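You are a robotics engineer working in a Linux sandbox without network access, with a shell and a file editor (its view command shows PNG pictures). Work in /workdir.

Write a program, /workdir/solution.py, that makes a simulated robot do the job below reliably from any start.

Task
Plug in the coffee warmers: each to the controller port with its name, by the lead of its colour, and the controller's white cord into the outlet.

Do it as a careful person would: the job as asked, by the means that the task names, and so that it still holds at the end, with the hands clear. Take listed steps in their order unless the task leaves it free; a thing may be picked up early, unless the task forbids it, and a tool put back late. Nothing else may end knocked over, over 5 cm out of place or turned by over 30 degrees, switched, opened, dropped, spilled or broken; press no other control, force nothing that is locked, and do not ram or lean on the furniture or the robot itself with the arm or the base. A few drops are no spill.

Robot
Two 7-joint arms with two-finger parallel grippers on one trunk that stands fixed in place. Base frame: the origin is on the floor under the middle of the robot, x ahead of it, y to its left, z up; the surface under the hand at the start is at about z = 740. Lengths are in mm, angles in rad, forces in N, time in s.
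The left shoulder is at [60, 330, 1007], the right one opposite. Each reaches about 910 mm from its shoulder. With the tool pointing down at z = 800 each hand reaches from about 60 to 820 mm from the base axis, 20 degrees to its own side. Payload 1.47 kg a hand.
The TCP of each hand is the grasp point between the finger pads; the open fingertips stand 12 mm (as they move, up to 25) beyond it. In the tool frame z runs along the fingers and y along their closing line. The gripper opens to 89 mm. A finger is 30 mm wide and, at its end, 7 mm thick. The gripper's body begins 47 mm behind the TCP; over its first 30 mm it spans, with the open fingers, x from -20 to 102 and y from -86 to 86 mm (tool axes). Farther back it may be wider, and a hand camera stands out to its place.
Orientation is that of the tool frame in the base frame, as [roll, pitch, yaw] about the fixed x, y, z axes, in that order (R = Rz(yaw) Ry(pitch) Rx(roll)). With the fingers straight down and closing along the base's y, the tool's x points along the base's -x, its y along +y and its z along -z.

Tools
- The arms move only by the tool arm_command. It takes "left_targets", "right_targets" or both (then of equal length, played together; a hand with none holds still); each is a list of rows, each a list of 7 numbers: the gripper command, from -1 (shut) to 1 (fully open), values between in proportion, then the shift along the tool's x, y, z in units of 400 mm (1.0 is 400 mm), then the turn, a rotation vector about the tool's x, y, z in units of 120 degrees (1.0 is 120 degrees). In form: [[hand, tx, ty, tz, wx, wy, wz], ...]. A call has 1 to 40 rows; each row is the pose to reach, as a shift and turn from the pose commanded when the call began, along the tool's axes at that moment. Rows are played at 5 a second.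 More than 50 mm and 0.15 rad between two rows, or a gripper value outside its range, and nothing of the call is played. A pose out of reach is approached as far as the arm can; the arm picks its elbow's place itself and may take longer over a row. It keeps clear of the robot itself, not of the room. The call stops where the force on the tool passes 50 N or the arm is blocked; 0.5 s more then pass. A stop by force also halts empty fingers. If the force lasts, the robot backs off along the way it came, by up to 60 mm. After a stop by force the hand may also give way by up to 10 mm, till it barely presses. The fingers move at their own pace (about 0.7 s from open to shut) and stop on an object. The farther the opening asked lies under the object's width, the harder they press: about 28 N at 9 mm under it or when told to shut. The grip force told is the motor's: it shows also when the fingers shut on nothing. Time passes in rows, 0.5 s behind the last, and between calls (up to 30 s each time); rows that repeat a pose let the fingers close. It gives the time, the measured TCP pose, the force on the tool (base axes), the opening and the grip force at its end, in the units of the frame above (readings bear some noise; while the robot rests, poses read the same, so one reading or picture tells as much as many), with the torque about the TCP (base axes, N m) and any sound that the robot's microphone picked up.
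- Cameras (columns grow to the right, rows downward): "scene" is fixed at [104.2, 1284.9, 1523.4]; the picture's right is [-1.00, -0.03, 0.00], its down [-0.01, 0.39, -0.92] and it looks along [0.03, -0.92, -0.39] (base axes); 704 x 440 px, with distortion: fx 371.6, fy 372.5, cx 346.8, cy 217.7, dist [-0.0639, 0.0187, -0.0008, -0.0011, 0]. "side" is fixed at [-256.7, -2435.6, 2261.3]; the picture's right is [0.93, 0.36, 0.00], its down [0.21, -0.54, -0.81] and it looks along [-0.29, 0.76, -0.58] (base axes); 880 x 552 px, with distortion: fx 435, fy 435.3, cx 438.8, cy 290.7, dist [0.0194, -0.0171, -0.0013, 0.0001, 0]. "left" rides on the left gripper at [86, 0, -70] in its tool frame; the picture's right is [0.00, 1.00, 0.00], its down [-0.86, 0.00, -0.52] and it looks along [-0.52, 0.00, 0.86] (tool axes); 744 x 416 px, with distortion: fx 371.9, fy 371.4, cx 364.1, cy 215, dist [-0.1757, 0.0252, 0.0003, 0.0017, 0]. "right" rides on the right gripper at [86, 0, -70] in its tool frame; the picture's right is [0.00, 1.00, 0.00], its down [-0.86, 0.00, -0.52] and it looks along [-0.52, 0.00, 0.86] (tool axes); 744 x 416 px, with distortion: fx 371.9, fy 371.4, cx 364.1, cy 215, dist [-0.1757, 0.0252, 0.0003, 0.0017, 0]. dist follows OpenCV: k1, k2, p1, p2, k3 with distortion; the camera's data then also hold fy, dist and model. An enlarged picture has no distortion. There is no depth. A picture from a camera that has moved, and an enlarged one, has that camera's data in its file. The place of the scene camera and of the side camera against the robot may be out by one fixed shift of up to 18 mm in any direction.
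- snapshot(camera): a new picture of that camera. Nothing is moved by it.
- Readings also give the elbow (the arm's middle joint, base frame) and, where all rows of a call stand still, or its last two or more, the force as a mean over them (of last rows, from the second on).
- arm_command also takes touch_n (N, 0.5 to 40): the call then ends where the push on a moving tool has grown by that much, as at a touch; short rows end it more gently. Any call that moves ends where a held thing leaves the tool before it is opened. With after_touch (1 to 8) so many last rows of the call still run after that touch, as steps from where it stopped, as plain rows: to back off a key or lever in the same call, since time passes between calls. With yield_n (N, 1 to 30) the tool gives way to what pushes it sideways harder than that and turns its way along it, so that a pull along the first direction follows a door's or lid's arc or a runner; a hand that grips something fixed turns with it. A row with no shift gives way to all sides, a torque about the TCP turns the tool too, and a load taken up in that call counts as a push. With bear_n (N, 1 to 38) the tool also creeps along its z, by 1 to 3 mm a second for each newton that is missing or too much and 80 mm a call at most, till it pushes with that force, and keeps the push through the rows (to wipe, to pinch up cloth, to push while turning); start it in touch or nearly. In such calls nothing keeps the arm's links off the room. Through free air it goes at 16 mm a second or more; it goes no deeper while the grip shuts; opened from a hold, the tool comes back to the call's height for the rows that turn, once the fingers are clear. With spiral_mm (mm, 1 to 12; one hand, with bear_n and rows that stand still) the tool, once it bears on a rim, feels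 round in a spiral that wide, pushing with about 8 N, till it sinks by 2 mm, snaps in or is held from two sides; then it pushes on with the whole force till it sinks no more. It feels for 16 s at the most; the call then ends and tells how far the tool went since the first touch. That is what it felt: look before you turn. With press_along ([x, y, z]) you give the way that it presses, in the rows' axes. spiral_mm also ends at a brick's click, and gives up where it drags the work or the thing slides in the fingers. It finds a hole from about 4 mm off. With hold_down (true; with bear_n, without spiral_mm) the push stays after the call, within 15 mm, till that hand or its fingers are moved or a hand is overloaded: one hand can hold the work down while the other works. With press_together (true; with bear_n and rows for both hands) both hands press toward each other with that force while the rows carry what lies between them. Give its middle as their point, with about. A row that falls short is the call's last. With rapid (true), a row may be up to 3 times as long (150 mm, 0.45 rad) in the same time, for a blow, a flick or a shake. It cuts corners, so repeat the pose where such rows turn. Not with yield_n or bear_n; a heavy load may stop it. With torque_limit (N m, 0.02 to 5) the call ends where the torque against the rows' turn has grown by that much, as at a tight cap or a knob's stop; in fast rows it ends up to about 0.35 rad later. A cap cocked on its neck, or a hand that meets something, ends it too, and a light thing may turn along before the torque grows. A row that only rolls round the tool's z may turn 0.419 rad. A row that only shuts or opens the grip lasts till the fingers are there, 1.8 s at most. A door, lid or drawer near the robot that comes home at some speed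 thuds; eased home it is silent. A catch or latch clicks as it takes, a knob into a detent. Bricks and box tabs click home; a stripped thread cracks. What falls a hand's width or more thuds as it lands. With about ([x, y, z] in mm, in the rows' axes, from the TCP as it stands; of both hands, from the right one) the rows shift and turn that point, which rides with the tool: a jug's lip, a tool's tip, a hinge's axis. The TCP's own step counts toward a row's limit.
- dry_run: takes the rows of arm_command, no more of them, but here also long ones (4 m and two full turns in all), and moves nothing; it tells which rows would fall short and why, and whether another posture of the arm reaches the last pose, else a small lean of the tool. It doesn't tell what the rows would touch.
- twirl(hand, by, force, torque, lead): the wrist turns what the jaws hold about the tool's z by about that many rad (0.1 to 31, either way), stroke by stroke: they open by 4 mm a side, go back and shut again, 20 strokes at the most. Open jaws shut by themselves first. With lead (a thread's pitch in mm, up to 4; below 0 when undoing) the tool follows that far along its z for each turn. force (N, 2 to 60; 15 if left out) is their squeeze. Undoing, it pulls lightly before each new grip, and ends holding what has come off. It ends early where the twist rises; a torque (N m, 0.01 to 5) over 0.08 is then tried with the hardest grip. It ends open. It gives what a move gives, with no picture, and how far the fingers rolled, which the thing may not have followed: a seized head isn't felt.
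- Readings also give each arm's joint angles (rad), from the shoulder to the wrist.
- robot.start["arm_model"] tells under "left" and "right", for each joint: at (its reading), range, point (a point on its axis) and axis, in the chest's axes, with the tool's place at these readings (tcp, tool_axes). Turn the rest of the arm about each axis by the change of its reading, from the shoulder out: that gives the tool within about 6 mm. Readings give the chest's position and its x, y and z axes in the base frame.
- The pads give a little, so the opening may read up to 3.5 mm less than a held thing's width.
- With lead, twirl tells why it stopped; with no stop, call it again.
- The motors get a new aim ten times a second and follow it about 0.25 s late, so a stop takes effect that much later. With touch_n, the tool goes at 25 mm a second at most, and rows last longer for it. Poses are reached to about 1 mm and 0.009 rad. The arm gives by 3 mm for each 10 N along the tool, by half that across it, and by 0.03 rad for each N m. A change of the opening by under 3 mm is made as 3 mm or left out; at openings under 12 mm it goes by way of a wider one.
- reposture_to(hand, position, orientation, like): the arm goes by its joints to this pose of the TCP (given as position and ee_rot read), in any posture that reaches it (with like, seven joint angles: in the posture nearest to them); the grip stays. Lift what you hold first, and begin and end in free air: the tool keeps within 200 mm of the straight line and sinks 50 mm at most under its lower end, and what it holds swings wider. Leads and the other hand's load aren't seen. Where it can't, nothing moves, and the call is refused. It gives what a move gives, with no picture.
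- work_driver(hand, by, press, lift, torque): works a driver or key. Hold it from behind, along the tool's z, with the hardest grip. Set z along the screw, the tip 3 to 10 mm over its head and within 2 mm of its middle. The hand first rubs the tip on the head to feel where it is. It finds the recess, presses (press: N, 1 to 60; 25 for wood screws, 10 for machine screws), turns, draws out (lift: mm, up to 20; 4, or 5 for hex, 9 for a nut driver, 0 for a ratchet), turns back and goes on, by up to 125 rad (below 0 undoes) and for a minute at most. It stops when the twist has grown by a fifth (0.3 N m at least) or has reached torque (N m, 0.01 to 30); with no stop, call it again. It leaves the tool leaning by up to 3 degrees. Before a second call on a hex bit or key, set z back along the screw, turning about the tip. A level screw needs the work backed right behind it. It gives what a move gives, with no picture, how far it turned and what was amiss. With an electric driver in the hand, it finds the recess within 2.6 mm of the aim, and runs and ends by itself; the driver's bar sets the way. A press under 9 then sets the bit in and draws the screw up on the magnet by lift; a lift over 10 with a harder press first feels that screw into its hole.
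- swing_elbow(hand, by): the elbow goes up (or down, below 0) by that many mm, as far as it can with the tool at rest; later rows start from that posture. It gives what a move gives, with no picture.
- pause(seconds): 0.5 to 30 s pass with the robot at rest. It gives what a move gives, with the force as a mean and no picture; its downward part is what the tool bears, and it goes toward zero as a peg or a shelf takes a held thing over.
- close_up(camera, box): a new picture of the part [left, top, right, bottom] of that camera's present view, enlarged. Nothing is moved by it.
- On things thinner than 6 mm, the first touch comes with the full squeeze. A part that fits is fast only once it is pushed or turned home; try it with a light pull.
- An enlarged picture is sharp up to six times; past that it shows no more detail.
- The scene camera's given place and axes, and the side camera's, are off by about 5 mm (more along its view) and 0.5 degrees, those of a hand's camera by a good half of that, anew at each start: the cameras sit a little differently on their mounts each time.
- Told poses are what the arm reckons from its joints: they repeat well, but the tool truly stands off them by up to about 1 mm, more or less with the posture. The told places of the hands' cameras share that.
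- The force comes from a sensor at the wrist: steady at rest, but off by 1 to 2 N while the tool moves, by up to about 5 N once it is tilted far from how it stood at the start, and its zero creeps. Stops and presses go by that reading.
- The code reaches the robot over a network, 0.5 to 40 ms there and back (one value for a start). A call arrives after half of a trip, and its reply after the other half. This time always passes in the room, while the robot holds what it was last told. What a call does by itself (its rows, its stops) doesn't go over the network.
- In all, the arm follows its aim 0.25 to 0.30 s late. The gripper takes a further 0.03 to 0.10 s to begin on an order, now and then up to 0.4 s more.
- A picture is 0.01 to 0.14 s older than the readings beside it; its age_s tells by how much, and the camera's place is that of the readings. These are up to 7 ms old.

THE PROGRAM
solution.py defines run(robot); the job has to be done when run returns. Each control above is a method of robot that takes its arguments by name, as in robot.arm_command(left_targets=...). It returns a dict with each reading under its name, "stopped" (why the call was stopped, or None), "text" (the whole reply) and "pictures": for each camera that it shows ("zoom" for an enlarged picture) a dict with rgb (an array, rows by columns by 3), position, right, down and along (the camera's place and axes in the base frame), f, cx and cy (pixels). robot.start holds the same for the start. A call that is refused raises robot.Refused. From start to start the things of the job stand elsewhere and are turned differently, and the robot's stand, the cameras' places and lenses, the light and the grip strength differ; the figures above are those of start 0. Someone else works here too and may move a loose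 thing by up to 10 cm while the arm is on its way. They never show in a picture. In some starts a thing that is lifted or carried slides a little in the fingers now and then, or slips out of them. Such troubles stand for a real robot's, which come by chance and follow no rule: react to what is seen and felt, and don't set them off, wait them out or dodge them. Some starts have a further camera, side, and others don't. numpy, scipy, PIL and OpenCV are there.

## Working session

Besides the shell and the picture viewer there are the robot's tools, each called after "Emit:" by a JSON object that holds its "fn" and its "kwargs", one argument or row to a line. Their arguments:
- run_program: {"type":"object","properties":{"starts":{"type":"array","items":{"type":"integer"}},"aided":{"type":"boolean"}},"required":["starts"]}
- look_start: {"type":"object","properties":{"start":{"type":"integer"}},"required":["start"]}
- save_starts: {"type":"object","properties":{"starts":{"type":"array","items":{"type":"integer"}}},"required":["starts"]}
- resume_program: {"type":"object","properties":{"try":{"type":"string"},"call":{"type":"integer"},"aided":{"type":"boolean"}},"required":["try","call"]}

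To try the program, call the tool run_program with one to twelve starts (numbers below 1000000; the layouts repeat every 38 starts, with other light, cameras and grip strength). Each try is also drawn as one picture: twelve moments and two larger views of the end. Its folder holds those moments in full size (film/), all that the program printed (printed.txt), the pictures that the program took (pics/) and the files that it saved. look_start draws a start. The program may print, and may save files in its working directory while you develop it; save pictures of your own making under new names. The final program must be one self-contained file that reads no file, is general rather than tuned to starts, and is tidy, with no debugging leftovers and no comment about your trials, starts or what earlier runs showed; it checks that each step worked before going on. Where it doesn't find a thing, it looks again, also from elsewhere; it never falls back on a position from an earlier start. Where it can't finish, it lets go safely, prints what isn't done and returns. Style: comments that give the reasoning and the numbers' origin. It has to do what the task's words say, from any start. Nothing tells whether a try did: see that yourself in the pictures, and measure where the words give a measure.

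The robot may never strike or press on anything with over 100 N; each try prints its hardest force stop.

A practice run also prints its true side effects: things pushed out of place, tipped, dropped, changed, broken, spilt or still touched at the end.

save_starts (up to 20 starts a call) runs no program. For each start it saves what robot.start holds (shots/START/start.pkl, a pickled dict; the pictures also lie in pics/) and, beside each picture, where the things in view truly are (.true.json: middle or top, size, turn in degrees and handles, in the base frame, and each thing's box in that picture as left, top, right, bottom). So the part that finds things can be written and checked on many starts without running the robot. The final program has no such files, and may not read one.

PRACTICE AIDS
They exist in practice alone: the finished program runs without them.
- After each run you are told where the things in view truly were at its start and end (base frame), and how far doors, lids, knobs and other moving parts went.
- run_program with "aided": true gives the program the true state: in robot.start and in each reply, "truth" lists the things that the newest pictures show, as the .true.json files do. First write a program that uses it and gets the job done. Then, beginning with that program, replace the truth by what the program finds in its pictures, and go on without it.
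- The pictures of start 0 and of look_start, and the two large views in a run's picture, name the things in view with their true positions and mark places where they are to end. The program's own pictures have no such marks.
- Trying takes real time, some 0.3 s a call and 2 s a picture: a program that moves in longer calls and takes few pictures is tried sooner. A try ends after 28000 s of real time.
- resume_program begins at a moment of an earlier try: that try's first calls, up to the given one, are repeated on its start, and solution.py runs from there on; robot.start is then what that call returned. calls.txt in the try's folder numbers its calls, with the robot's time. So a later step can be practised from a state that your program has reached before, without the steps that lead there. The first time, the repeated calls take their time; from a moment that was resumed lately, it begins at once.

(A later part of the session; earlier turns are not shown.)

```bash
cd /workdir && ls dev runs && wc -l dev/*.py && cat dev/build.sh && sed -n 1,420p dev/core.py
```

```text
dev:
base.py
build.sh
cal0.pkl
core.py
geo.py
hooks.py
m1.py
m2.py
m3.py
m4.py
m5.py
m6.py
montage.py
recm.py
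vis.py

runs:
002_start0
003_start0
004_start0
005_start0
006_start0
   40 dev/base.py
 1020 dev/core.py
   27 dev/geo.py
   57 dev/hooks.py
   18 dev/m1.py
   21 dev/m2.py
   12 dev/m3.py
   29 dev/m4.py
   46 dev/m5.py
   31 dev/m6.py
   14 dev/montage.py
    5 dev/recm.py
  119 dev/vis.py
 1439 total
cd /workdir; cat dev/core.py dev/hooks.py $1 > solution.py; python3 -c "import solution"
"""Plug in three coffee warmers and their controller.

Each warmer is joined to the controller by the lead of its colour; the mains
plug goes in last.  The right hand serves the controller and the outlet, the
left hand the warmers.  Everything is found with the hand cameras, by fitting
the outlines of simple solids to the pictures.

Lengths are in mm, forces in N and angles in degrees.  Sizes of the things were
measured in enlarged pictures; sizes of the hand come from its description and
from touching a wall with it.
"""
from dataclasses import dataclass

import cv2
import numpy as np
from scipy.optimize import least_squares
from scipy.spatial.transform import Rotation

X, Y, Z = np.eye(3)
COLOURS = ("orange", "green", "blue")
NAMES = {"orange": "DECAF", "green": "REGULAR", "blue": "HOT WATER"}

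TABLE = 740.0         # as told; refined from the height of the ports
PORT_HEIGHT = 40.0    # ports above the table
OUTLET_HEIGHT = 68.0  # middle of the outlet's three holes above the table
ROW_HEIGHT = 125.0    # the outlet box, tallest of the row of devices
TIPS = 24.6           # nearly shut fingertips beyond the TCP
FINGER = 8.4          # thickness of a fingertip with its pad
OPEN = 89.0


class Setback(Exception):
    """A step did not work; the hand lets go and the work is planned anew."""


# ---------------------------------------------------------------- geometry

def axes(yaw, pitch=0.0, roll=0.0):
    """A frame whose x heads toward `yaw` and rises by `pitch`."""
    return Rotation.from_euler("ZYX", [yaw, -pitch, roll], degrees=True).as_matrix()


def tool_axes(angles):
    """The tool frame: at zero the fingers point down and the camera looks ahead."""
    return axes(*angles) @ np.diag([-1.0, 1.0, -1.0])


def heading(vector):
    return np.degrees(np.arctan2(vector[1], vector[0]))


def wrap(angle, around=0.0):
    return (angle - around + 180) % 360 - 180 + around


def grid(*ranges):
    return np.stack(np.meshgrid(*ranges, indexing="ij"), -1).reshape(-1, len(ranges))


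def turned(*profile):
    """Points of a solid turned about x, from its (x, radius) pairs."""
    a = np.linspace(0, 2 * np.pi, 48, endpoint=False)
    return np.concatenate([np.c_[np.full(48, x), r * np.cos(a), r * np.sin(a)] for x, r in profile])


def box(low, high, rounding):
    """Points of a box with rounded edges."""
    u, v = grid(*[np.linspace(0, np.pi / 2, 5)] * 2).T
    corner = rounding * np.c_[np.cos(u) * np.cos(v), np.sin(u) * np.cos(v), np.sin(v)]
    low, high = np.array(low, float), np.array(high, float)
    signs = grid(*[[-1, 1]] * 3)[:, None]
    return ((low + high) / 2 + signs * ((high - low) / 2 - rounding + corner)).reshape(-1, 3)


@dataclass
class Kind:
    """A kind of plug; its origin is the middle of its body's front, x along the pins."""
    parts: list     # body and strain relief
    cord: object    # a stub of the cord, which hides the relief's end
    width: float
    length: float   # of the body
    pins: float


BARREL = Kind([turned((0, 7), (-26.5, 7), (-28, 6)), turned((-28, 4.5), (-41, 3))],
              turned((-41, 3.5), (-51, 3.5)), width=13.0, length=28.0, pins=9.5)
MAINS = Kind([box([-30, -14, -14], [0, 14, 14], 3.8), turned((-30, 6.5), (-44, 4.8)) + 2 * Z],
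             turned((-44, 5), (-54, 5)) + 2 * Z, width=28.0, length=30.0, pins=20.0)


@dataclass
class Plug:
    colour: str
    front: np.ndarray
    yaw: float
    pitch: float = 0.0

    @property
    def kind(self):
        return MAINS if self.colour == "white" else BARREL

    def point(self, along):
        return self.front + along * axes(self.yaw, self.pitch)[:, 0]


@dataclass(eq=False)
class Socket:
    colour: str
    device: str
    place: np.ndarray
    hand: "Hand"
    filled: bool = False
    tries: int = 0

    def __str__(self):
        return "the outlet" if self.colour == "white" else f"the {self.device}'s {NAMES[self.colour]} port"


@dataclass
class Row:
    """The devices stand in a row; their fronts are taken as one wall."""
    origin: np.ndarray  # a point at its foot, on the table
    yaw: float          # the way into the sockets

    @property
    def inward(self):
        return axes(self.yaw)[:, 0]

    def gap(self, points):
        return (self.origin - points) @ self.inward


# ---------------------------------------------------------------- pictures

class View:
    """A picture with its camera."""

    def __init__(self, picture, shift, gains):
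        self.rgb = picture["rgb"].astype(np.float32) * np.float32(gains)
        self.eye = np.array(picture["position"], float) + shift
        u, _, v = np.linalg.svd([picture["right"], picture["down"], picture["along"]])
        self.axes = u @ v
        self.focal = np.array([picture["f"], picture.get("fy", picture["f"])])
        self.centre = np.array([picture["cx"], picture["cy"]])
        self.dist = np.array(picture.get("dist", np.zeros(5)), float)

    def project(self, points):
        p = (points - self.eye) @ self.axes.T
        x, y = (p[..., i] / np.maximum(p[..., 2], 1.0) for i in (0, 1))
        k1, k2, p1, p2, k3 = self.dist
        r2 = np.minimum(x * x + y * y, 3.0)  # the lens model holds only so far out
        radial = 1 + r2 * (k1 + r2 * (k2 + r2 * k3))
        bent = np.stack([x * radial + 2 * p1 * x * y + p2 * (r2 + 2 * x * x),
                         y * radial + 2 * p2 * x * y + p1 * (r2 + 2 * y * y)], -1)
        return bent * self.focal + self.centre

    def hit(self, pixels, origin, normal):
        """Where the rays of these pixels meet a plane."""
        bent = ((pixels - self.centre) / self.focal).reshape(-1, 1, 2)
        flat = cv2.undistortPointsIter(bent, np.eye(3), self.dist, None, None, (3, 30, 1e-7))
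        rays = np.c_[flat[:, 0], np.ones(len(flat))] @ self.axes
        return self.eye + rays * ((origin - self.eye) @ normal / (rays @ normal))[:, None]

    def scale(self, point):
        """Pixels to the mm at this point."""
        return self.focal[0] / max((point - self.eye) @ self.axes[2], 20.0)

    def tint(self, colour):
        """How strongly each pixel shows the colour; greys give zero, except for white."""
        weights = {"orange": (1, 0, -1), "green": (-0.5, 1, -0.5),
                   "blue": (-0.5, -0.5, 1), "white": (1 / 3, 1 / 3, 1 / 3)}[colour]
        return np.maximum(self.rgb @ np.float32(weights), 0)


def sample(image, pixels):
    """The image at these pixels; NaN outside."""
    pixels = pixels.astype(np.float32)
    return cv2.remap(image, pixels[..., 0], pixels[..., 1], cv2.INTER_LINEAR,
                     borderMode=cv2.BORDER_CONSTANT, borderValue=(np.nan,) * 3)


def colour_masks(rgb, span):
    """The pixels of each lead colour.

    A patch ends where it has faded to half its strength within `span` pixels,
    so that blur does not widen it.  The green's hues leave out olive things.
    """
    hue, saturation, value = cv2.split(cv2.cvtColor(rgb, cv2.COLOR_RGB2HSV))
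    chroma = saturation * value
    masks = {}
    for colour, (low, high) in zip(COLOURS, ((10, 45), (103, 170), (195, 250))):
        strength = chroma * ((hue > low) & (hue < high) & (saturation > 0.25))
        peak = cv2.dilate(strength, np.ones((span, span), np.uint8))
        masks[colour] = (strength > 25) & (strength > 0.45 * peak)
    return masks


def outline(view, parts, covers):
    """Points on the outline of convex parts, 0.6 mm apart, where no other solid overlaps it.

    Each is given as two of the parts' points, its share between them and the outward normal.
    """
    hulls = []
    for solid in parts + covers:
        pixels = view.project(solid)
        order = cv2.convexHull(pixels.astype(np.float32), returnPoints=False)[:, 0]
        side = np.roll(pixels[order], -1, 0) - pixels[order]
        length = np.maximum(np.linalg.norm(side, axis=1), 1e-9)
        hulls.append((order, pixels[order], side, length, side[:, ::-1] * [1, -1] / length[:, None]))
    step = 0.6 * view.scale(parts[0].mean(0))
    found, first = [], 0
    for k, (order, corner, side, length, normal) in enumerate(hulls[:len(parts)]):
        ends = np.cumsum(length)
        along = np.arange(step / 2, ends[-1], step)
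        i = np.searchsorted(ends, along)
        share = 1 - (ends[i] - along) / length[i]
        pixels = corner[i] + side[i] * share[:, None]
        free = np.ones(len(pixels), bool)
        for _, corners, _, _, normals in hulls[:k] + hulls[k + 1:]:
            free &= (pixels @ normals.T - (corners * normals).sum(1)).max(1) > step
        i = i[free]
        found.append((first + order[i], first + np.roll(order, -1)[i], share[free], normal[i]))
        first += len(parts[k])
    return [np.concatenate(column) for column in zip(*found)]


def find_edges(signal, pixels, normals, reach):
    """Offset and contrast of the signal's steepest fall along each normal, within `reach` pixels."""
    blur = max(0.8, reach / 8)
    offsets = np.arange(-np.ceil(reach + 1), np.ceil(reach + 1) + 0.1, 0.5)
    profile = sample(cv2.GaussianBlur(signal, (0, 0), blur),
                     pixels[:, None] + offsets[:, None] * normals[:, None])
    fall = np.nan_to_num(profile[:, :-2] - profile[:, 2:])
    best = np.clip(fall.argmax(1), 1, fall.shape[1] - 2)
    before, peak, after = (fall[np.arange(len(best)), best + d] for d in (-1, 0, 1))
    between = (after - before) / np.maximum(2 * (2 * peak - before - after), 1e-6)
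    return offsets[best + 1] + 0.5 * np.clip(between, -1, 1), np.maximum(peak, 0) * blur * 2.5


def fit_outline(view, signal, model, guess, spread, reaches=(4, 2, 1, 0.6)):
    """Move a model till its outline lies on the edges of a signal that is high inside it.

    `model` gives (parts, covers) for the parameters, which are expected within
    `spread` of `guess`.  Edges are sought within each of the `reaches` (mm) in
    turn.  Returns the parameters and the share of the outline that was met.
    """
    guess, spread = np.array(guess, float), np.array(spread, float)
    x = guess
    for reach in reaches:
        parts, covers = model(x)
        a, b, share, normals = outline(view, parts, covers)
        if len(a) < 10:
            return x, 0.0
        scale = view.scale(parts[0].mean(0))

        def pixels(x):
            corners = view.project(np.concatenate(model(x)[0]))
            return corners[a] + (corners[b] - corners[a]) * share[:, None]

        start = pixels(x)
        edge, contrast = find_edges(signal, start, normals, reach * scale)
        weight = np.minimum(contrast / max(np.median(contrast), 10.0), 1.0)

        def miss(x):
            return (((pixels(x) - start) * normals).sum(1) - edge) / scale

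        def residuals(x):
            # Cauchy loss against stray edges; 0.3 as neighbouring points err alike.
            e = miss(x) / max(reach / 5, 0.1)
            return np.r_[0.3 * weight * np.sign(e) * np.sqrt(np.log1p(e * e)), (x - guess) / spread]

        x = least_squares(residuals, x, x_scale=spread, max_nfev=15).x
    return x, np.mean((np.abs(miss(x)) < max(0.4, 0.7 / scale)) & (contrast > 8))


def placed(solids, origin, frame):
    return [solid @ frame.T + origin for solid in solids]


def fit_plug(view, plug, frame, spread, reaches=(4, 2, 1, 0.6)):
    """Refine a plug's place along the axes of `frame`, and its yaw and pitch."""
    def pose(x):
        return Plug(plug.colour, plug.front + frame @ x[:3], plug.yaw + x[3], plug.pitch + x[4])

    def model(x):
        p = pose(x)
        *parts, cord = placed(p.kind.parts + [p.kind.cord], p.front, axes(p.yaw, p.pitch))
        return parts, [cord]

    x, met = fit_outline(view, view.tint(plug.colour), model, np.zeros(5), spread, reaches)
    return pose(x), met


def find_rings(view):
    """The coloured rings round the ports (24 mm wide), as (colour, rough place)."""
    rings = []
    for colour, mask in colour_masks(view.rgb, 5).items():
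        contours, tree = cv2.findContours(mask.astype(np.uint8), cv2.RETR_CCOMP, cv2.CHAIN_APPROX_NONE)
        for contour, (_, _, hole, parent) in zip(contours, tree[0] if contours else []):
            if parent >= 0 or hole < 0 or len(contour) < 25:
                continue
            pixels = contour[:, 0].astype(float)
            middle = view.hit(pixels.mean(0), (TABLE + PORT_HEIGHT) * Z, Z)[0]
            radii = np.linalg.norm(view.hit(pixels, middle, X) - middle, axis=1)
            hollow = cv2.contourArea(contours[hole]) / cv2.contourArea(contour)
            if 10 < radii.mean() < 14 and radii.std() < 1.3 and hollow > 0.3:
                rings.append((colour, middle))
    return rings


def fit_ring(view, colour, guess):
    """A ring's exact middle, or None.  Its size gives the distance.

    Blur swells the ring outward and inward alike, which cancels when the fits
    to its two edges (radii 12 and 9 mm) are weighted by their radii.
    """
    tint = view.tint(colour)
    outer, met = fit_outline(view, tint, lambda x: ([turned((0, 12)) + x], []), guess, [10] * 3,
                             (8, 4, 2, 1, 0.6))
    inner, met_in = fit_outline(view, -tint, lambda x: ([turned((0, 9)) + x], []), outer, [10] * 3, (1, 0.6))
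    return (12 * outer + 9 * inner) / 21 if min(met, met_in) > 0.7 else None


# Two slots 12.7 mm apart and the earth hole 12 mm under them, about their middle.
OUTLET_HOLES = [box([-0.01, y - 1.2, 2.4], [0.01, y + 1.2, 9.6], 0.01) for y in (-6.35, 6.35)]
OUTLET_HOLES.append(turned((0, 2.7)) - 6 * Z)


def find_outlet(view, row):
    """The outlet's rough place, or None: its holes are sought in the row's front, drawn flat."""
    step, half = 0.5, 30  # mm a pixel; half the pattern's width in pixels
    pattern = np.full((2 * half + 1,) * 2, 255, np.uint8)
    for hole in OUTLET_HOLES:
        cv2.fillConvexPoly(pattern, cv2.convexHull(np.int32(np.round(hole[:, :0:-1] / step + half))), 0)
    along, up = np.arange(-300, 300, step), np.arange(-30, 30, step)
    middle = view.eye + row.gap(view.eye) * row.inward
    middle[2] = row.origin[2] + OUTLET_HEIGHT
    points = middle + along[:, None, None] * axes(row.yaw)[:, 1] + up[:, None] * Z
    flat = np.nan_to_num(sample(view.tint("white"), view.project(points)))
    match = cv2.matchTemplate(flat, cv2.GaussianBlur(np.float32(pattern), (0, 0), 1.2), cv2.TM_CCOEFF_NORMED)
    _, score, _, (j, i) = cv2.minMaxLoc(match)
    return points[i + half, j + half] if score > 0.7 else None


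def fit_outlet(view, row, guess):
    """The exact middle of the outlet's holes, or None."""
    place, met = fit_outline(view, -view.tint("white"), lambda x: (placed(OUTLET_HOLES, x, axes(row.yaw)), []),
                             guess, [3, 5, 5], (3, 2, 1, 0.6))
    return place if met > 0.7 else None


class Plan:
    """The table in front of the devices as seen from above, a pixel to the mm."""

    def __init__(self, view, row, middle, size, height):
        self.low = np.append(middle[:2] - np.array(size) / 2, row.origin[2] + height)
        points = (self.low + grid(np.arange(size[0]), np.arange(size[1]), [0])).reshape(*size, 3)
        rgb = sample(view.rgb, view.project(points))
        seen = np.isfinite(rgb[..., 0])
        # Whatever stands above the table by the devices is drawn beyond their foot.
        ahead = row.gap(points) > 0
        rgb = np.nan_to_num(rgb)
        self.masks = {colour: mask & ahead for colour, mask in colour_masks(rgb, 9).items()}
        grey = rgb.mean(2)
        usual = np.median(grey[seen & ahead]) if (seen & ahead).any() else 128
        coarse = np.where(seen & ahead, grey, usual)[::5, ::5].clip(0, 255).astype(np.uint8)
        table = cv2.resize(cv2.medianBlur(coarse, 21), grey.shape[::-1]).astype(np.float32)
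        # White plastic is a fifth brighter than the table or more; shadows keep half its light.
        self.masks["white"] = (rgb.min(2) > 1.17 * table) & ahead
        gaudy = np.ptp(rgb, axis=2) > np.maximum(0.3 * rgb.max(2), 30)
        gaudy &= ~cv2.dilate(np.uint8(sum(self.masks.values())), np.ones((7, 7), np.uint8)).astype(bool)
        self.clutter = (gaudy | (grey < 0.45 * table)) & (row.gap(points) > 8)

    def at(self, mask, points):
        """A mask's values at points of the base frame; the border stands for what lies beyond."""
        i, j = (np.clip(np.rint(points[..., k] - self.low[k]).astype(int), 0, mask.shape[k] - 1) for k in (0, 1))
        return mask[i, j]

    def others(self, colour):
        """Everything that is neither table nor of this colour."""
        return self.clutter | np.any([mask for c, mask in self.masks.items() if c != colour], 0)

    def plugs(self, colour):
        """The plugs of this colour, best first: a thick body, a cord behind it and nothing ahead."""
        kind = MAINS if colour == "white" else BARREL
        own = self.masks[colour]
        r, h = kind.width / 2, kind.length / 2
        cores = np.argwhere(cv2.distanceTransform(np.uint8(own), cv2.DIST_L2, 5)[::2, ::2] > 0.55 * r) * 2
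        if not len(cores):
            return []
        cores = self.low + np.c_[cores, np.zeros(len(cores))]
        # Another cord lying over the plug counts for half.
        filled = own + 0.5 * np.any([m for c, m in self.masks.items() if c != colour], 0)
        zones = [(filled, 1.0, grid(np.linspace(2 - h, h - 2, 7), [-0.72 * r, 0.72 * r], [0])),
                 (filled, 0.4, grid(np.linspace(-h - 28, -h - 6, 6), [0], [0])),
                 (own, -0.5, grid([h + r + 2, h + r + 7], [-0.6 * r, 0, 0.6 * r], [0])),
                 (own, -0.4, grid(np.linspace(-h, h, 5), [-1.2 * r - 3, 1.2 * r + 3], [0])),
                 (own, -0.3, grid([-h - r - 3, -h - r - 8], [-0.4 * r - 4.5, 0.4 * r + 4.5], [0]))]
        yaws = np.arange(-180, 180, 4)
        scores = np.array([sum(weight * self.at(mask, cores[:, None] + zone @ axes(yaw).T).mean(1)
                               for mask, weight, zone in zones) for yaw in yaws])
        found = []
        while scores.max() > 0.9:
            # Of the poses that fit equally well, the middle one.
            k, i = np.unravel_index(scores.argmax(), scores.shape)
            near = np.linalg.norm(cores - cores[i], axis=1) < kind.length + 10
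            ks, js = np.nonzero((scores > scores.max() - 0.03) & near & (abs(wrap(yaws - yaws[k])) < 30)[:, None])
            yaw = wrap(yaws[ks], yaws[k]).mean()
            found.append(Plug(colour, cores[js].mean(0) + h * axes(yaw)[:, 0], yaw))
            scores[:, near] = 0
        return found

    def cord(self, plug):
        """The cord for up to 220 mm behind a plug, every 5 mm, as (point, heading toward the plug)."""
        own = cv2.GaussianBlur(np.float32(self.masks[plug.colour]), (0, 0), 2)
        trail = own + 0.3 * self.others(plug.colour)  # it may pass under another
        point, yaw = plug.point(-plug.kind.length - 8), plug.yaw
        points = [point]
        for _ in range(48):
            turns = np.arange(-36, 37, 4)
```

```bash
cd /workdir && sed -n 420,1100p dev/core.py
```

```text
            turns = np.arange(-36, 37, 4)
            ways = np.array([-axes(yaw + turn)[:, 0] for turn in turns])
            score = self.at(trail, point + ways[:, None] * np.arange(3, 13)[:, None]).mean(1) - abs(turns) / 400
            if score.max() < 0.2:
                break
            yaw, point = yaw + turns[score.argmax()], point + 5 * ways[score.argmax()]
            points.append(point)
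        return [(np.mean(points[i - 3:i + 4], 0), heading(points[i - 3] - points[i + 3]))
                for i in range(3, len(points) - 3)]

    def crowded(self, colour, middle, yaw, width, opening):
        """Whether fingers that come down round a thing this wide would meet anything else."""
        out = opening / 2 + FINGER + 1
        zone = grid(np.arange(-16, 16.1), np.arange(-out, out + 0.1), [0])
        points = middle + zone @ axes(yaw).T
        beside = abs(zone[:, 1]) > width * 0.65 + 4
        hits = self.at(self.others(colour), points) | (self.at(self.masks[colour], points) & beside)
        return hits.sum() > 15  # mm²: less is noise, or a graze


# ---------------------------------------------------------------- the hands

def finger_model():
    """The open fingertips in the tool frame, and covers that hide where the fingers go on."""
    parts = [box([-15, 46.6, -8], [15, 53, 12.5], 0.7), box([-14, 44.4, -8], [14.3, 47.6, 11.4], 0.7)]
    covers = [box([-16, 43, -40], [17, 58, -2], 0.5)]
    return [[solid * [1, side, 1] for solid in solids for side in (-1, 1)] for solids in (parts, covers)]


def hand_corners(opening):
    """The hand's outermost points in the tool frame: fingertips, fingers, knuckles, camera."""
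    w = opening / 2
    return np.concatenate([grid([-15, 15], [-w - FINGER, w + FINGER], [TIPS]),
                           grid([-15, 15], [-w - 14, w + 14], [0]),
                           grid([-20, 20], [-w - 52, w + 52], [TIPS - 63]),
                           grid([102], [-45, 45], [-47])])


class Hand:
    def __init__(self, robot, name):
        self.robot, self.name = robot, name
        self.side = 1 if name == "left" else -1
        self.shoulder = np.array(robot.start["chest position"]) + robot.start["arm_model"][name]["point"][0]
        self.posture = list(robot.start[f"{name}_joint angles"])
        self.opening = OPEN
        self.angles = np.zeros(3)  # yaw, tilt, roll; yaw counts on past half a turn, as the wrist does
        self.camera_shift, self.gains = np.zeros(3), np.ones(3)
        self.sounds = ""
        self.read(robot.start)

    def read(self, reply):
        self.position = np.array(reply[f"{self.name}_position"], float)
        self.axes = Rotation.from_euler("xyz", reply[f"{self.name}_ee_rot"]).as_matrix()
        yaw, pitch, roll = Rotation.from_matrix(self.axes @ tool_axes((0, 0, 0))).as_euler("ZYX", degrees=True)
        self.angles = np.array([wrap(yaw, self.angles[0]), -pitch, roll])
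        self.force = np.array(reply[f"{self.name}_ft_force"], float)
        self.width = reply[f"{self.name}_grip_width"]
        self.sounds += " ".join(line for line in reply["text"].splitlines() if line.startswith("heard"))

    # Reach

    def reaches(self, position, angles):
        """By the arm model the wrist lies 247 mm behind the TCP and 76 mm off the tool's axis,
        and at most 649 mm from the shoulder; 635 keeps the elbow a little bent."""
        along = tool_axes(angles)[:, 2]
        arm = position - 247 * along - self.shoulder
        return np.hypot(np.linalg.norm(np.cross(arm, along)) - 76, arm @ along) < 635

    def wrist_yaw(self, position, yaw):
        """This yaw as the wrist can take it, or None.

        The last joint ends where the camera looks straight away from the
        shoulder; the elbow adds about 30 degrees.  More than 200 degrees the
        other way would wind a cord round the fingers on the way back.
        """
        middle = heading(position - self.shoulder) + 85 * self.side
        yaw = wrap(yaw, middle)
        return yaw if abs(yaw - middle) <= 115 else None

    # Moving

    def play(self, steps, **options):
        """Play (shift, turn) rows in the tool's axes; returns why they were stopped, if so."""
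        grip = 2 * self.opening / OPEN - 1
        rows = [[grip, *map(float, shift / 400), *map(float, turn / 120)] for shift, turn in steps]
        reply = self.robot.arm_command(**{f"{self.name}_targets": rows}, **options)
        self.read(reply)
        return reply["stopped"]

    def move(self, position, angles=None, step=35.0):
        """Go there in a straight line through free air."""
        angles = self.angles if angles is None else np.array(angles, float)
        start, first = self.position, self.angles
        count = 1 + int(max(np.linalg.norm(position - start) / step, abs(angles - first).sum() / 7))
        # Twenty rows a call keep each call's turn under half a circle.
        for shares in np.array_split(np.arange(1, count + 1) / count, 1 + (count - 1) // 20):
            steps = [((start + share * (position - start) - self.position) @ self.axes,
                      Rotation.from_matrix(self.axes.T @ tool_axes(first + share * (angles - first)))
                      .as_rotvec(degrees=True)) for share in shares]
            stopped = self.play(steps + steps[-1:])
            if stopped:
                raise Setback(stopped)
        if np.linalg.norm(self.position - position) > 8 or abs(self.angles - angles).max() > 3:
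            raise Setback(f"the {self.name} hand fell short of {np.round(position)}")

    def settle(self, position, angles):
        """Move, and correct the millimetre by which the arm may miss."""
        for _ in range(3):
            self.move(position, angles, step=20)
            if np.linalg.norm(self.position - position) < 0.6:
                break

    def shift(self, vector, step=10.0, **options):
        count = min(1 + int(np.linalg.norm(vector) / step), 39)
        steps = [(vector @ self.axes * i / count, np.zeros(3)) for i in range(1, count + 1)]
        return self.play(steps + steps[-1:], **options)

    def grip(self, opening):
        """Open or shut the fingers; five rows are the second that they need."""
        self.opening = opening
        return self.play([(np.zeros(3), np.zeros(3))] * 5)

    def travel(self, position, angles):
        """Go there with empty fingers, over the tops of the devices."""
        level = TABLE + ROW_HEIGHT + TIPS + 15
        if self.position[2] < level - 5:
            self.move(np.append(self.position[:2], level))
        self.move(np.append(position[:2], max(level, position[2])), angles)
        if position[2] < level:
            self.move(position, angles)

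    # Looking

    def look(self):
        picture = self.robot.snapshot(camera=self.name)["pictures"][self.name]
        return View(picture, self.axes @ self.camera_shift, self.gains)

    def look_closely(self, point, size):
        """An enlarged picture of about `size` mm round a point."""
        picture = self.robot.start["pictures"][self.name]
        x, y, z = (point - self.position) @ self.axes - self.camera_shift - [86, 0, -70]
        depth = -0.52 * x + 0.86 * z  # the camera's place and axes on the hand are as told
        middle = np.array([y, -0.86 * x - 0.52 * z]) / depth * picture["f"] + [picture["cx"], picture["cy"]]
        half = size / 2 / depth * picture["f"]
        frame = np.clip(np.r_[middle - half, middle + half], 0, picture["rgb"].shape[1::-1] * 2)
        reply = self.robot.close_up(camera=self.name, box=[int(v) for v in frame])
        return View(reply["pictures"]["zoom"], self.axes @ self.camera_shift, self.gains)

    def calibrate(self):
        """Find the camera's colour cast from the grey table, and its true place on the hand
        (some mm off the told one) from the outline of the open fingers."""
        self.camera_shift, self.gains = np.zeros(3), np.ones(3)
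        view = self.look()
        bright = view.rgb.max(2)
        grey = view.rgb[(np.ptp(view.rgb, axis=2) < 0.25 * bright) & (bright > 80) & (bright < 240)]
        cast = np.median(grey, 0)
        self.gains = cast.mean() / cast
        fingers = finger_model()
        self.camera_shift, met = fit_outline(
            view, -bright, lambda x: [placed(solids, self.position - self.axes @ x, self.axes) for solids in fingers],
            np.zeros(3), [5] * 3, (8, 5, 2, 1, 1))
        return met > 0.85


# ---------------------------------------------------------------- the job

GRIP_BACK = 22.0  # TCP behind a plug's front: the hand, 20 mm ahead of the TCP, then clears a device


class Job:
    def __init__(self, robot):
        self.robot = robot
        self.left, self.right = Hand(robot, "left"), Hand(robot, "right")
        self.sockets = []
        self.row = None

    @property
    def table(self):
        return self.row.origin[2] if self.row else TABLE

    def park(self, hand):
        """High up and out to its own side, clear of the things and of the other hand."""
        place = np.array([400.0, 330.0 * hand.side, 1080.0])
        if np.linalg.norm(hand.position - place) > 20:
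            hand.travel(place, (15 * hand.side, 0, 0))

    def make_way(self, hand):
        self.park(self.left if hand is self.right else self.right)

    # Finding the sockets

    def survey(self):
        for hand in (self.left, self.right):
            # From these places the fingers stand out against the table.
            for x, y in ((330, 230), (280, 180), (380, 280)):
                hand.travel(np.array([x, y * hand.side, 950.0]), (0, 0, 0))
                if hand.calibrate():
                    break
            else:
                raise Setback(f"the {hand.name} camera does not show its fingers")
        self.find_ports()
        self.find_outlet()

    def glance(self, hand, x, y):
        """A picture of the devices' fronts, from above their tops."""
        self.make_way(hand)
        hand.travel(np.array([x, y, 905.0]), (0, 28, 0))
        return hand.look()

    def study(self, hand, place):
        """An enlarged picture of a socket, from just before and above it."""
        self.make_way(hand)
        position = place - 65 * X + 50 * Z
        tilt = next((t for t in range(0, 30, 5) if hand.reaches(position + 80 * Z, (0, t, 0))), 30)
        if np.linalg.norm(hand.position - position) < 200 and abs(hand.position[2] - position[2]) < 15:
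            hand.move(position, (0, tilt, 0))
        else:
            hand.travel(position, (0, tilt, 0))
        return hand.look_closely(place, 50)

    def find_ports(self):
        rings = []
        stops = [(530, -180), (530, 0), (530, 170), (530, 380),
                 (570, -280), (570, -90), (570, 80), (570, 280), (570, 460),
                 (470, -230), (470, -50), (470, 130), (470, 400)]
        for x, y in stops:
            for colour, place in find_rings(self.glance(self.left if y > 50 else self.right, x, y)):
                if all(c != colour or np.linalg.norm(p - place) > 30 for c, p in rings):
                    rings.append((colour, place))
            pairs = [[p for c, p in rings if c == colour] for colour in COLOURS]
            if all(len(pair) == 2 for pair in pairs):
                break
        else:
            raise Setback("the six ports were not found")
        # The controller has the three rings of different colours that lie closest together.
        choice = min(grid(*[[0, 1]] * 3), key=lambda c: np.ptp([pair[i][1] for pair, i in zip(pairs, c)]))
        sockets = []
        for colour, pair, i in zip(COLOURS, pairs, choice):
            sockets += [Socket(colour, "controller", pair[i], self.right),
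                        Socket(colour, "warmer", pair[1 - i], self.left)]
        for socket in sorted(sockets, key=lambda s: -s.place[1]):
            for offset in (0 * Y, 15 * Y, -15 * Y):
                place = fit_ring(self.study(socket.hand, socket.place + offset), socket.colour, socket.place)
                if place is not None:
                    socket.place = place
                    break
            else:
                raise Setback(f"{socket} was not made out")
        places = np.array([socket.place for socket in sockets])
        slope = np.polyfit(places[:, 1], places[:, 0], 1)[0]
        self.row = Row(places.mean(0) - PORT_HEIGHT * Z, heading([1, -slope]))
        self.sockets = sockets

    def find_outlet(self):
        """The outlet stands in the row, beyond its last port."""
        last = min((socket.place for socket in self.sockets), key=lambda place: place[1])
        for back, aside in ((150, 120), (120, 170), (180, 60), (150, 260), (110, 100)):
            guess = find_outlet(self.glance(self.right, last[0] - back, last[1] - aside), self.row)
            place = None if guess is None else fit_outlet(self.study(self.right, guess), self.row, guess)
            if place is not None:
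                self.sockets.append(Socket("white", "outlet", place, self.right))
                return
        raise Setback("the outlet was not found")

    # Finding a plug

    def overview(self, hand, y, nearer=0.0, height=3.0):
        """A plan of the table round y, from 440 mm above it."""
        self.make_way(hand)
        hand.opening = OPEN
        y = np.clip(y, -400, 50) if hand is self.right else np.clip(y, -50, 400)
        hand.travel(np.array([455.0 - nearer, y, self.table + 360]), (0, -8, 0))
        return Plan(hand.look(), self.row, np.array([510.0, y]), (520, 900), height)

    def partner(self, socket):
        return next((s for s in self.sockets if s.colour == socket.colour and s is not socket), None)

    def plug_for(self, socket, plan):
        """The loose plug that belongs in this socket: of a lead's two, the one on its side."""
        partner = self.partner(socket)
        plugs = plan.plugs(socket.colour)
        if partner is None:
            return next((p for p in plugs if np.linalg.norm(p.front - socket.place) < 400), None)
        toward = np.sign(socket.place[1] - partner.place[1])
        if not partner.filled and len(plugs) < 2:
            plugs = [p for p in plugs if toward * (p.front[1] - (socket.place[1] + partner.place[1]) / 2) > -100]
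        return max(plugs[:2], key=lambda p: toward * p.front[1], default=None)

    def search(self, sockets):
        """The plan, and the plugs in it for these sockets; looks from elsewhere till there is one."""
        hand = sockets[0].hand
        other = self.left if hand is self.right else self.right
        y = np.mean([s.place[1] for s in sockets]) if hand is self.right else 400
        height = 14.0 if sockets[0].colour == "white" else 5.0
        for looker, aside, nearer in ((hand, 0, 0), (hand, 0, 110), (hand, -170 * hand.side, -30),
                                      (hand, 170 * hand.side, 40), (other, 0, 40)):
            plan = self.overview(looker, y + aside, nearer, height)
            plugs = {socket: self.plug_for(socket, plan) for socket in sockets}
            plugs = {socket: plug for socket, plug in plugs.items() if plug}
< truncated lines 300-309 >
..., so the hand leans away from them
        as little as will do.  It keeps 3 mm clear.
        """
        yaw = hand.wrist_yaw(middle, yaw)
        if yaw is None:
            return None
        away = -np.sign(np.sin(np.radians(yaw - self.row.yaw)))
        for lean in np.arange(0, most_lean + 0.1, 2.5):
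            angles = np.array([yaw, 0, away * lean])
            position = self.grip_position(middle, angles, opening)
            corners = position + hand_corners(opening) @ tool_axes(angles).T
            if self.row.gap(corners).min() > 3 and hand.reaches(position + 50 * Z, angles):
                return angles
        return None

    def grip_position(self, middle, angles, opening):
        """The TCP with `middle` halfway between the fingers and their tips down on the table."""
        frame = tool_axes(angles)
        lowest = (hand_corners(opening) @ frame.T)[:, 2].min()
        return middle + frame[:, 2] * (self.table - lowest - middle[2]) / frame[2, 2]

    def hover(self, hand, plug, middle, angles, opening):
        """Look from 50 mm above a grip, where the fingers hide nothing of it."""
        self.make_way(hand)
        hand.opening = opening
        hand.travel(self.grip_position(middle, angles, opening) + 50 * Z, angles)
        view = hand.look()
        return view, Plan(view, self.row, middle, (200, 200), middle[2] - self.table)

    def touch_down(self, hand, position, angles):
        """Lower the fingertips till they touch; returns how far above `position` that was."""
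        hand.settle(position + 18 * Z, angles)
        hand.shift(-21 * Z, step=1.0, touch_n=3)
        return hand.position[2] - position[2]

    def pick_up(self, hand, plug, flipped=False):
        """Grip a plug that lies on the table.  Returns it as then seen, or None if it is hemmed in."""
        kind = plug.kind
        opening = kind.width + (6 if kind is BARREL else 10)
        # Leaning by more than 15 degrees, the pads would not reach round a barrel plug.
        most_lean = 15 if kind is BARREL else 0
        plug.front[2] = self.table + kind.width / 2
        back = kind.length / 2 if flipped else GRIP_BACK
        angles = self.stance(hand, plug.point(-back), plug.yaw + 180 * flipped, opening, most_lean)
        if angles is None:
            return None
        view, plan = self.hover(hand, plug, plug.point(-back), angles, opening)
        seen = [p for p in plan.plugs(plug.colour) if np.linalg.norm(p.front - plug.front) < 40]
        if not seen:
            raise Setback(f"the {plug.colour} plug is no longer there")
        plug, met = fit_plug(view, seen[0], np.eye(3), [5, 5, 1.5, 10, 3])
        if met < 0.5:
            raise Setback(f"the {plug.colour} plug was not made out")
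        middle = plug.point(-back)
        angles = self.stance(hand, middle, plug.yaw + 180 * flipped, opening, most_lean)
        if angles is None or plan.crowded(plug.colour, middle, plug.yaw, kind.width, opening):
            return None
        if self.touch_down(hand, self.grip_position(middle, angles, opening), angles) > 3:
            raise Setback("the fingers came down on something")
        # A leaning hand's lower finger rises as it shuts; the hand sinks by as much.
        sink = (opening - kind.width) / 2 * abs(np.sin(np.radians(angles[2])))
        hand.opening = 0
        hand.play([(-sink * Z @ hand.axes, np.zeros(3))] * 5)
        if abs(hand.width - kind.width) > 2.5:
            raise Setback(f"the fingers shut to {hand.width} mm on the {plug.colour} plug")
        return plug

    def lift(self, hand, height):
        """Raise what is held by `height`, and draw back to where the hand can turn (85 mm from the row)."""
        hand.move(hand.position + 12 * Z, step=6)
        back = max(85 - self.row.gap(hand.position), 0)
        hand.move(hand.position + (height - 12) * Z - back * self.row.inward, step=15)

    def let_go(self, hand):
        """Open enough to leave a plug without stirring its neighbours, and rise clear."""
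        hand.grip(min(max(hand.width, hand.opening) + 12, OPEN))
        hand.shift(30 * Z)

    # Making a plug fit to be picked up

    def free_spot(self, plan, socket, plug, yaw):
        """Where a plug's front may be laid: clear of other things, near by, within its lead's length."""
        room = cv2.distanceTransform(np.uint8(~plan.others(plug.colour)), cv2.DIST_L2, 5)
        spots = plug.front + grid(np.arange(-220, 121, 10), np.arange(-200, 201, 10), [0])
        body = spots[:, None] + np.arange(-70, 11, 10)[:, None] * axes(yaw)[:, 0]
        moved = np.linalg.norm(spots - plug.front, axis=1)
        score = np.minimum(plan.at(room, body).min(1), 40) - 0.06 * moved
        score -= 0.5 * np.maximum(110 - self.row.gap(body).min(1), 0) + np.maximum(350 - body[..., 0].min(1), 0)
        score -= np.maximum(np.linalg.norm((spots - socket.hand.shoulder)[:, :2], axis=1) - 620, 0)
        # Toward the cord it always has slack; the other way it might tug at the far end.
        score -= 0.3 * np.maximum((spots - plug.front) @ axes(plug.yaw)[:, 0], 0)
        return spots[score.argmax()]

    def lay_down(self, hand, position, angles):
        hand.move(np.append(position[:2], hand.position[2]), angles, step=20)
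        hand.shift((self.table + TIPS + 1 - hand.position[2]) * Z, step=4, touch_n=4)
        self.let_go(hand)

    def draw_out(self, socket, plug, plan):
        """Move a hemmed-in plug by its cord, taken where that lies free.  Returns whether it could."""
        hand, opening = socket.hand, 18.0
        for point, yaw in plan.cord(plug):
            point[2] = self.table + 3
            angles = self.stance(hand, point, yaw, opening, 0)
            if angles is None:
                angles = self.stance(hand, point, yaw + 180, opening, 0)
            if angles is not None and not plan.crowded(plug.colour, point, yaw, 6, opening + 3):
                break
        else:
            return False
        _, near = self.hover(hand, plug, point, angles, opening)
        zone = point + grid(np.arange(-15, 16), np.arange(-9, 10), [0]) @ axes(yaw).T
        own = near.at(near.masks[plug.colour], zone)
        if own.sum() < 60:
            raise Setback(f"the {plug.colour} cord is no longer there")
        self.touch_down(hand, self.grip_position(zone[own].mean(0), angles, opening), angles)
        hand.grip(0)
        if not 1 < hand.width < 10:
            raise Setback(f"the fingers shut to {hand.width} mm on the {plug.colour} cord")
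        goal = hand.position + self.free_spot(plan, socket, plug, plug.yaw) - plug.front
        self.lift(hand, min(25 + 0.6 * np.linalg.norm(point - plug.front), 110))
        self.lay_down(hand, goal, angles)
        return True

    def hook(self, socket, plug, plan):
        """Sweep a plug away from the devices with shut fingers, slanted in behind it or its cord.

        At 40 degrees only the fingertips come near the wall.  Their lower edge
        then stands 15 mm from it; a plug needs 13 mm more, a cord 5 mm.
        """
        hand = socket.hand
        body = plug.point(-plug.kind.length / 2)
        holds = [(body, 13.0)] + [(point, 5.0) for point, _ in plan.cord(plug)[3:]]
        point, room = next((h for h in holds if self.row.gap(h[0]) > 15 + h[1]),
                           max(holds, key=lambda h: self.row.gap(h[0]) - h[1]))
        angles = np.array([self.row.yaw + 90 * hand.side, 0, -40 * hand.side])
        frame = tool_axes(angles)
        edge = point + (self.row.gap(point) - max(self.row.gap(point) - room - 6, 15)) * self.row.inward
        edge[2] = self.table
        position = edge - frame @ [0, FINGER * hand.side, TIPS]
        self.make_way(hand)
        hand.opening = 0
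        hand.travel(position + 40 * Z - 15 * self.row.inward, angles)
        self.touch_down(hand, position, angles)
        hand.shift(0.7 * Z)
        far = max(56, self.row.gap(point) + 12) if point is body else self.row.gap(point) + 35
        hand.shift(-(far - room - self.row.gap(edge)) * self.row.inward, step=4)
        hand.shift(20 * Z + 4 * self.row.inward)

    # Plugging in

    def in_hand(self, hand, plug):
        """The held plug as it now lies between the fingers, which centre it and set its yaw."""
        kind = plug.kind
        view = hand.look_closely(plug.point(-kind.length / 2 - 4), 62)
        plug.yaw = hand.angles[0]
        plug.front = plug.front - (plug.front - hand.position) @ hand.axes[:, 1] * hand.axes[:, 1]
        plug, met = fit_plug(view, plug, hand.axes, [6, 0.5, 4, 1, 10], (6, 4, 2, 1, 0.6))
        if met < 0.5 or abs(hand.width - kind.width) > 2.5:
            raise Setback(f"the {plug.colour} plug is not in the fingers as it should be")
        return plug

    def aim(self, socket, front, pitch, out):
        """Tool pose that holds a plug's pins `out` mm before the socket; `front` is in the tool frame."""
        hand = socket.hand
        kind = MAINS if socket.colour == "white" else BARREL
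        pins = front + tool_axes((0, 0, 0)) @ axes(0, pitch)[:, 0] * kind.pins
        # Leaning toward the device, the hand would touch it; the socket takes up the rest.
        tilt = np.clip(-pitch, -2, 15)
        # A round plug may be rolled, which brings the wrist nearer to its shoulder.
        for roll in range(0, 31 if kind is BARREL else 1, 5):
            angles = np.array([self.row.yaw, tilt, -roll * hand.side])
            position = socket.place - tool_axes(angles) @ pins
            if hand.reaches(position + kind.pins * self.row.inward, angles):
                break
        return position - out * self.row.inward, angles

    def push_home(self, socket, position):
        """Push from where the pins are before the socket; `position` is the TCP's as they reach it."""
        hand, inward = socket.hand, self.row.inward
        pins = (MAINS if socket.colour == "white" else BARREL).pins
        hand.sounds = ""
        rest = hand.force @ inward
        hand.shift((position - hand.position) @ inward * inward + pins * inward, step=1.0, touch_n=5)
        for _ in range(20):
            depth, push = (hand.position - position) @ inward, rest - hand.force @ inward
            print(f"    push {push:.1f} depth {depth:.1f} {hand.sounds}")
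            if "snap" in hand.sounds or push > 42 or (push > 20 and depth < 2):
                break
            hand.shift(2.5 * inward, step=1.5)
        snapped = "snap" in hand.sounds
        self.relax(hand, rest)
        return snapped

    def relax(self, hand, rest):
        """Take back the push, which the arm stores like a spring of about 2.5 N a mm."""
        for _ in range(6):
            push = rest - hand.force @ self.row.inward
            if push < 2:
                break
            hand.shift(-push / 3 * self.row.inward, step=3)

    def insert(self, socket, plug):
        """Carry the plug that has just been gripped to the socket and push it home."""
        hand = socket.hand
        front, pitch = (plug.front - hand.position) @ hand.axes, plug.pitch
        self.lift(hand, 60)
        for attempt in range(4):
            # From here the plug is seen against the table, not against the socket's ring.
            position, angles = self.aim(socket, front, pitch, 60)
            position[2] = self.table + TIPS + 60
            if attempt:
                hand.move(hand.position - 25 * self.row.inward, step=8)
            hand.move(position, (angles[0], 0, 0), step=25)
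            plug = self.in_hand(hand, Plug(plug.colour, hand.position + hand.axes @ front, 0, pitch))
            front, pitch = (plug.front - hand.position) @ hand.axes, plug.pitch - hand.angles[1]
            print(f"    held at {np.round(front, 1)} pitch {pitch:.1f}")
            hand.move(*self.aim(socket, front, pitch, 25), step=15)
            hand.settle(*self.aim(socket, front, pitch, 4))
            if self.push_home(socket, self.aim(socket, front, pitch, 0)[0]):
                self.let_go(hand)
                socket.filled = True
                return
        raise Setback(f"the plug does not go into {socket}")

    # The order of work

    def covers(self, socket, plugs):
        """Whether the cord hanging from this socket would come to lie on another loose plug."""
        partner = self.partner(socket)
        toward = np.sign(partner.place[1] - socket.place[1]) if partner else 0
        return any(-35 < toward * (p.point(-GRIP_BACK)[1] - socket.place[1]) < 200 and self.row.gap(p.front) < 190
                   for s, p in plugs.items() if s is not socket)

    def work_on(self, sockets):
        """One step toward filling one of these sockets, which all belong to one hand."""
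        hand = sockets[0].hand
        plan, plugs = self.search(sockets)
        if not plugs:
            for socket in sockets:
                socket.tries += 3
            raise Setback("no loose plug was found")

        def hemmed(plug):
            return plan.crowded(plug.colour, plug.point(-GRIP_BACK), plug.yaw, plug.kind.width, plug.kind.width + 3)

        def cramped(plug):
            return plug.kind is BARREL and self.row.gap(plug.point(-GRIP_BACK)) < 47

        # Cords hang from the sockets toward the middle of the row, so the inner sockets come first.
        socket = min(plugs, key=lambda s: (s.tries // 3, not cramped(plugs[s]), hemmed(plugs[s]),
                                           self.covers(s, plugs), hand.side * s.place[1]))
        plug = plugs[socket]
        socket.tries += 1
        print(f"{socket}: {plug.colour} plug at {np.round(plug.front[:2])}, heading {plug.yaw:.0f}")
        held = None if hemmed(plug) or cramped(plug) else self.pick_up(hand, plug)
        if held:
            self.insert(socket, held)
            print("  plugged in")
        elif self.row.gap(plug.point(-GRIP_BACK)) < 52 and not hemmed(plug) or not self.draw_out(socket, plug, plan):
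            print("  hook")
            self.hook(socket, plug, plan)

    def recover(self, hand):
        if hand.opening == 0 and hand.width > 1:
            if self.row.gap(hand.position) > 50:
                hand.shift((self.table + TIPS - hand.position[2]) * Z, step=4, touch_n=4)
            self.let_go(hand)

    def fill(self, sockets):
        while True:
            todo = [s for s in sockets if not s.filled and s.tries < 8]
            if not todo:
                return
            try:
                self.work_on(todo)
            except Setback as setback:
                print(f"  setback: {setback}")
                self.recover(todo[0].hand)

    def run(self):
        self.survey()
        for device in ("controller", "warmer", "outlet"):
            self.fill([s for s in self.sockets if s.device == device])
        for hand in (self.right, self.left):
            self.park(hand)
        for socket in self.sockets:
            if not socket.filled:
                print(f"not done: {socket}")


def run(robot):
    Job(robot).run()
```

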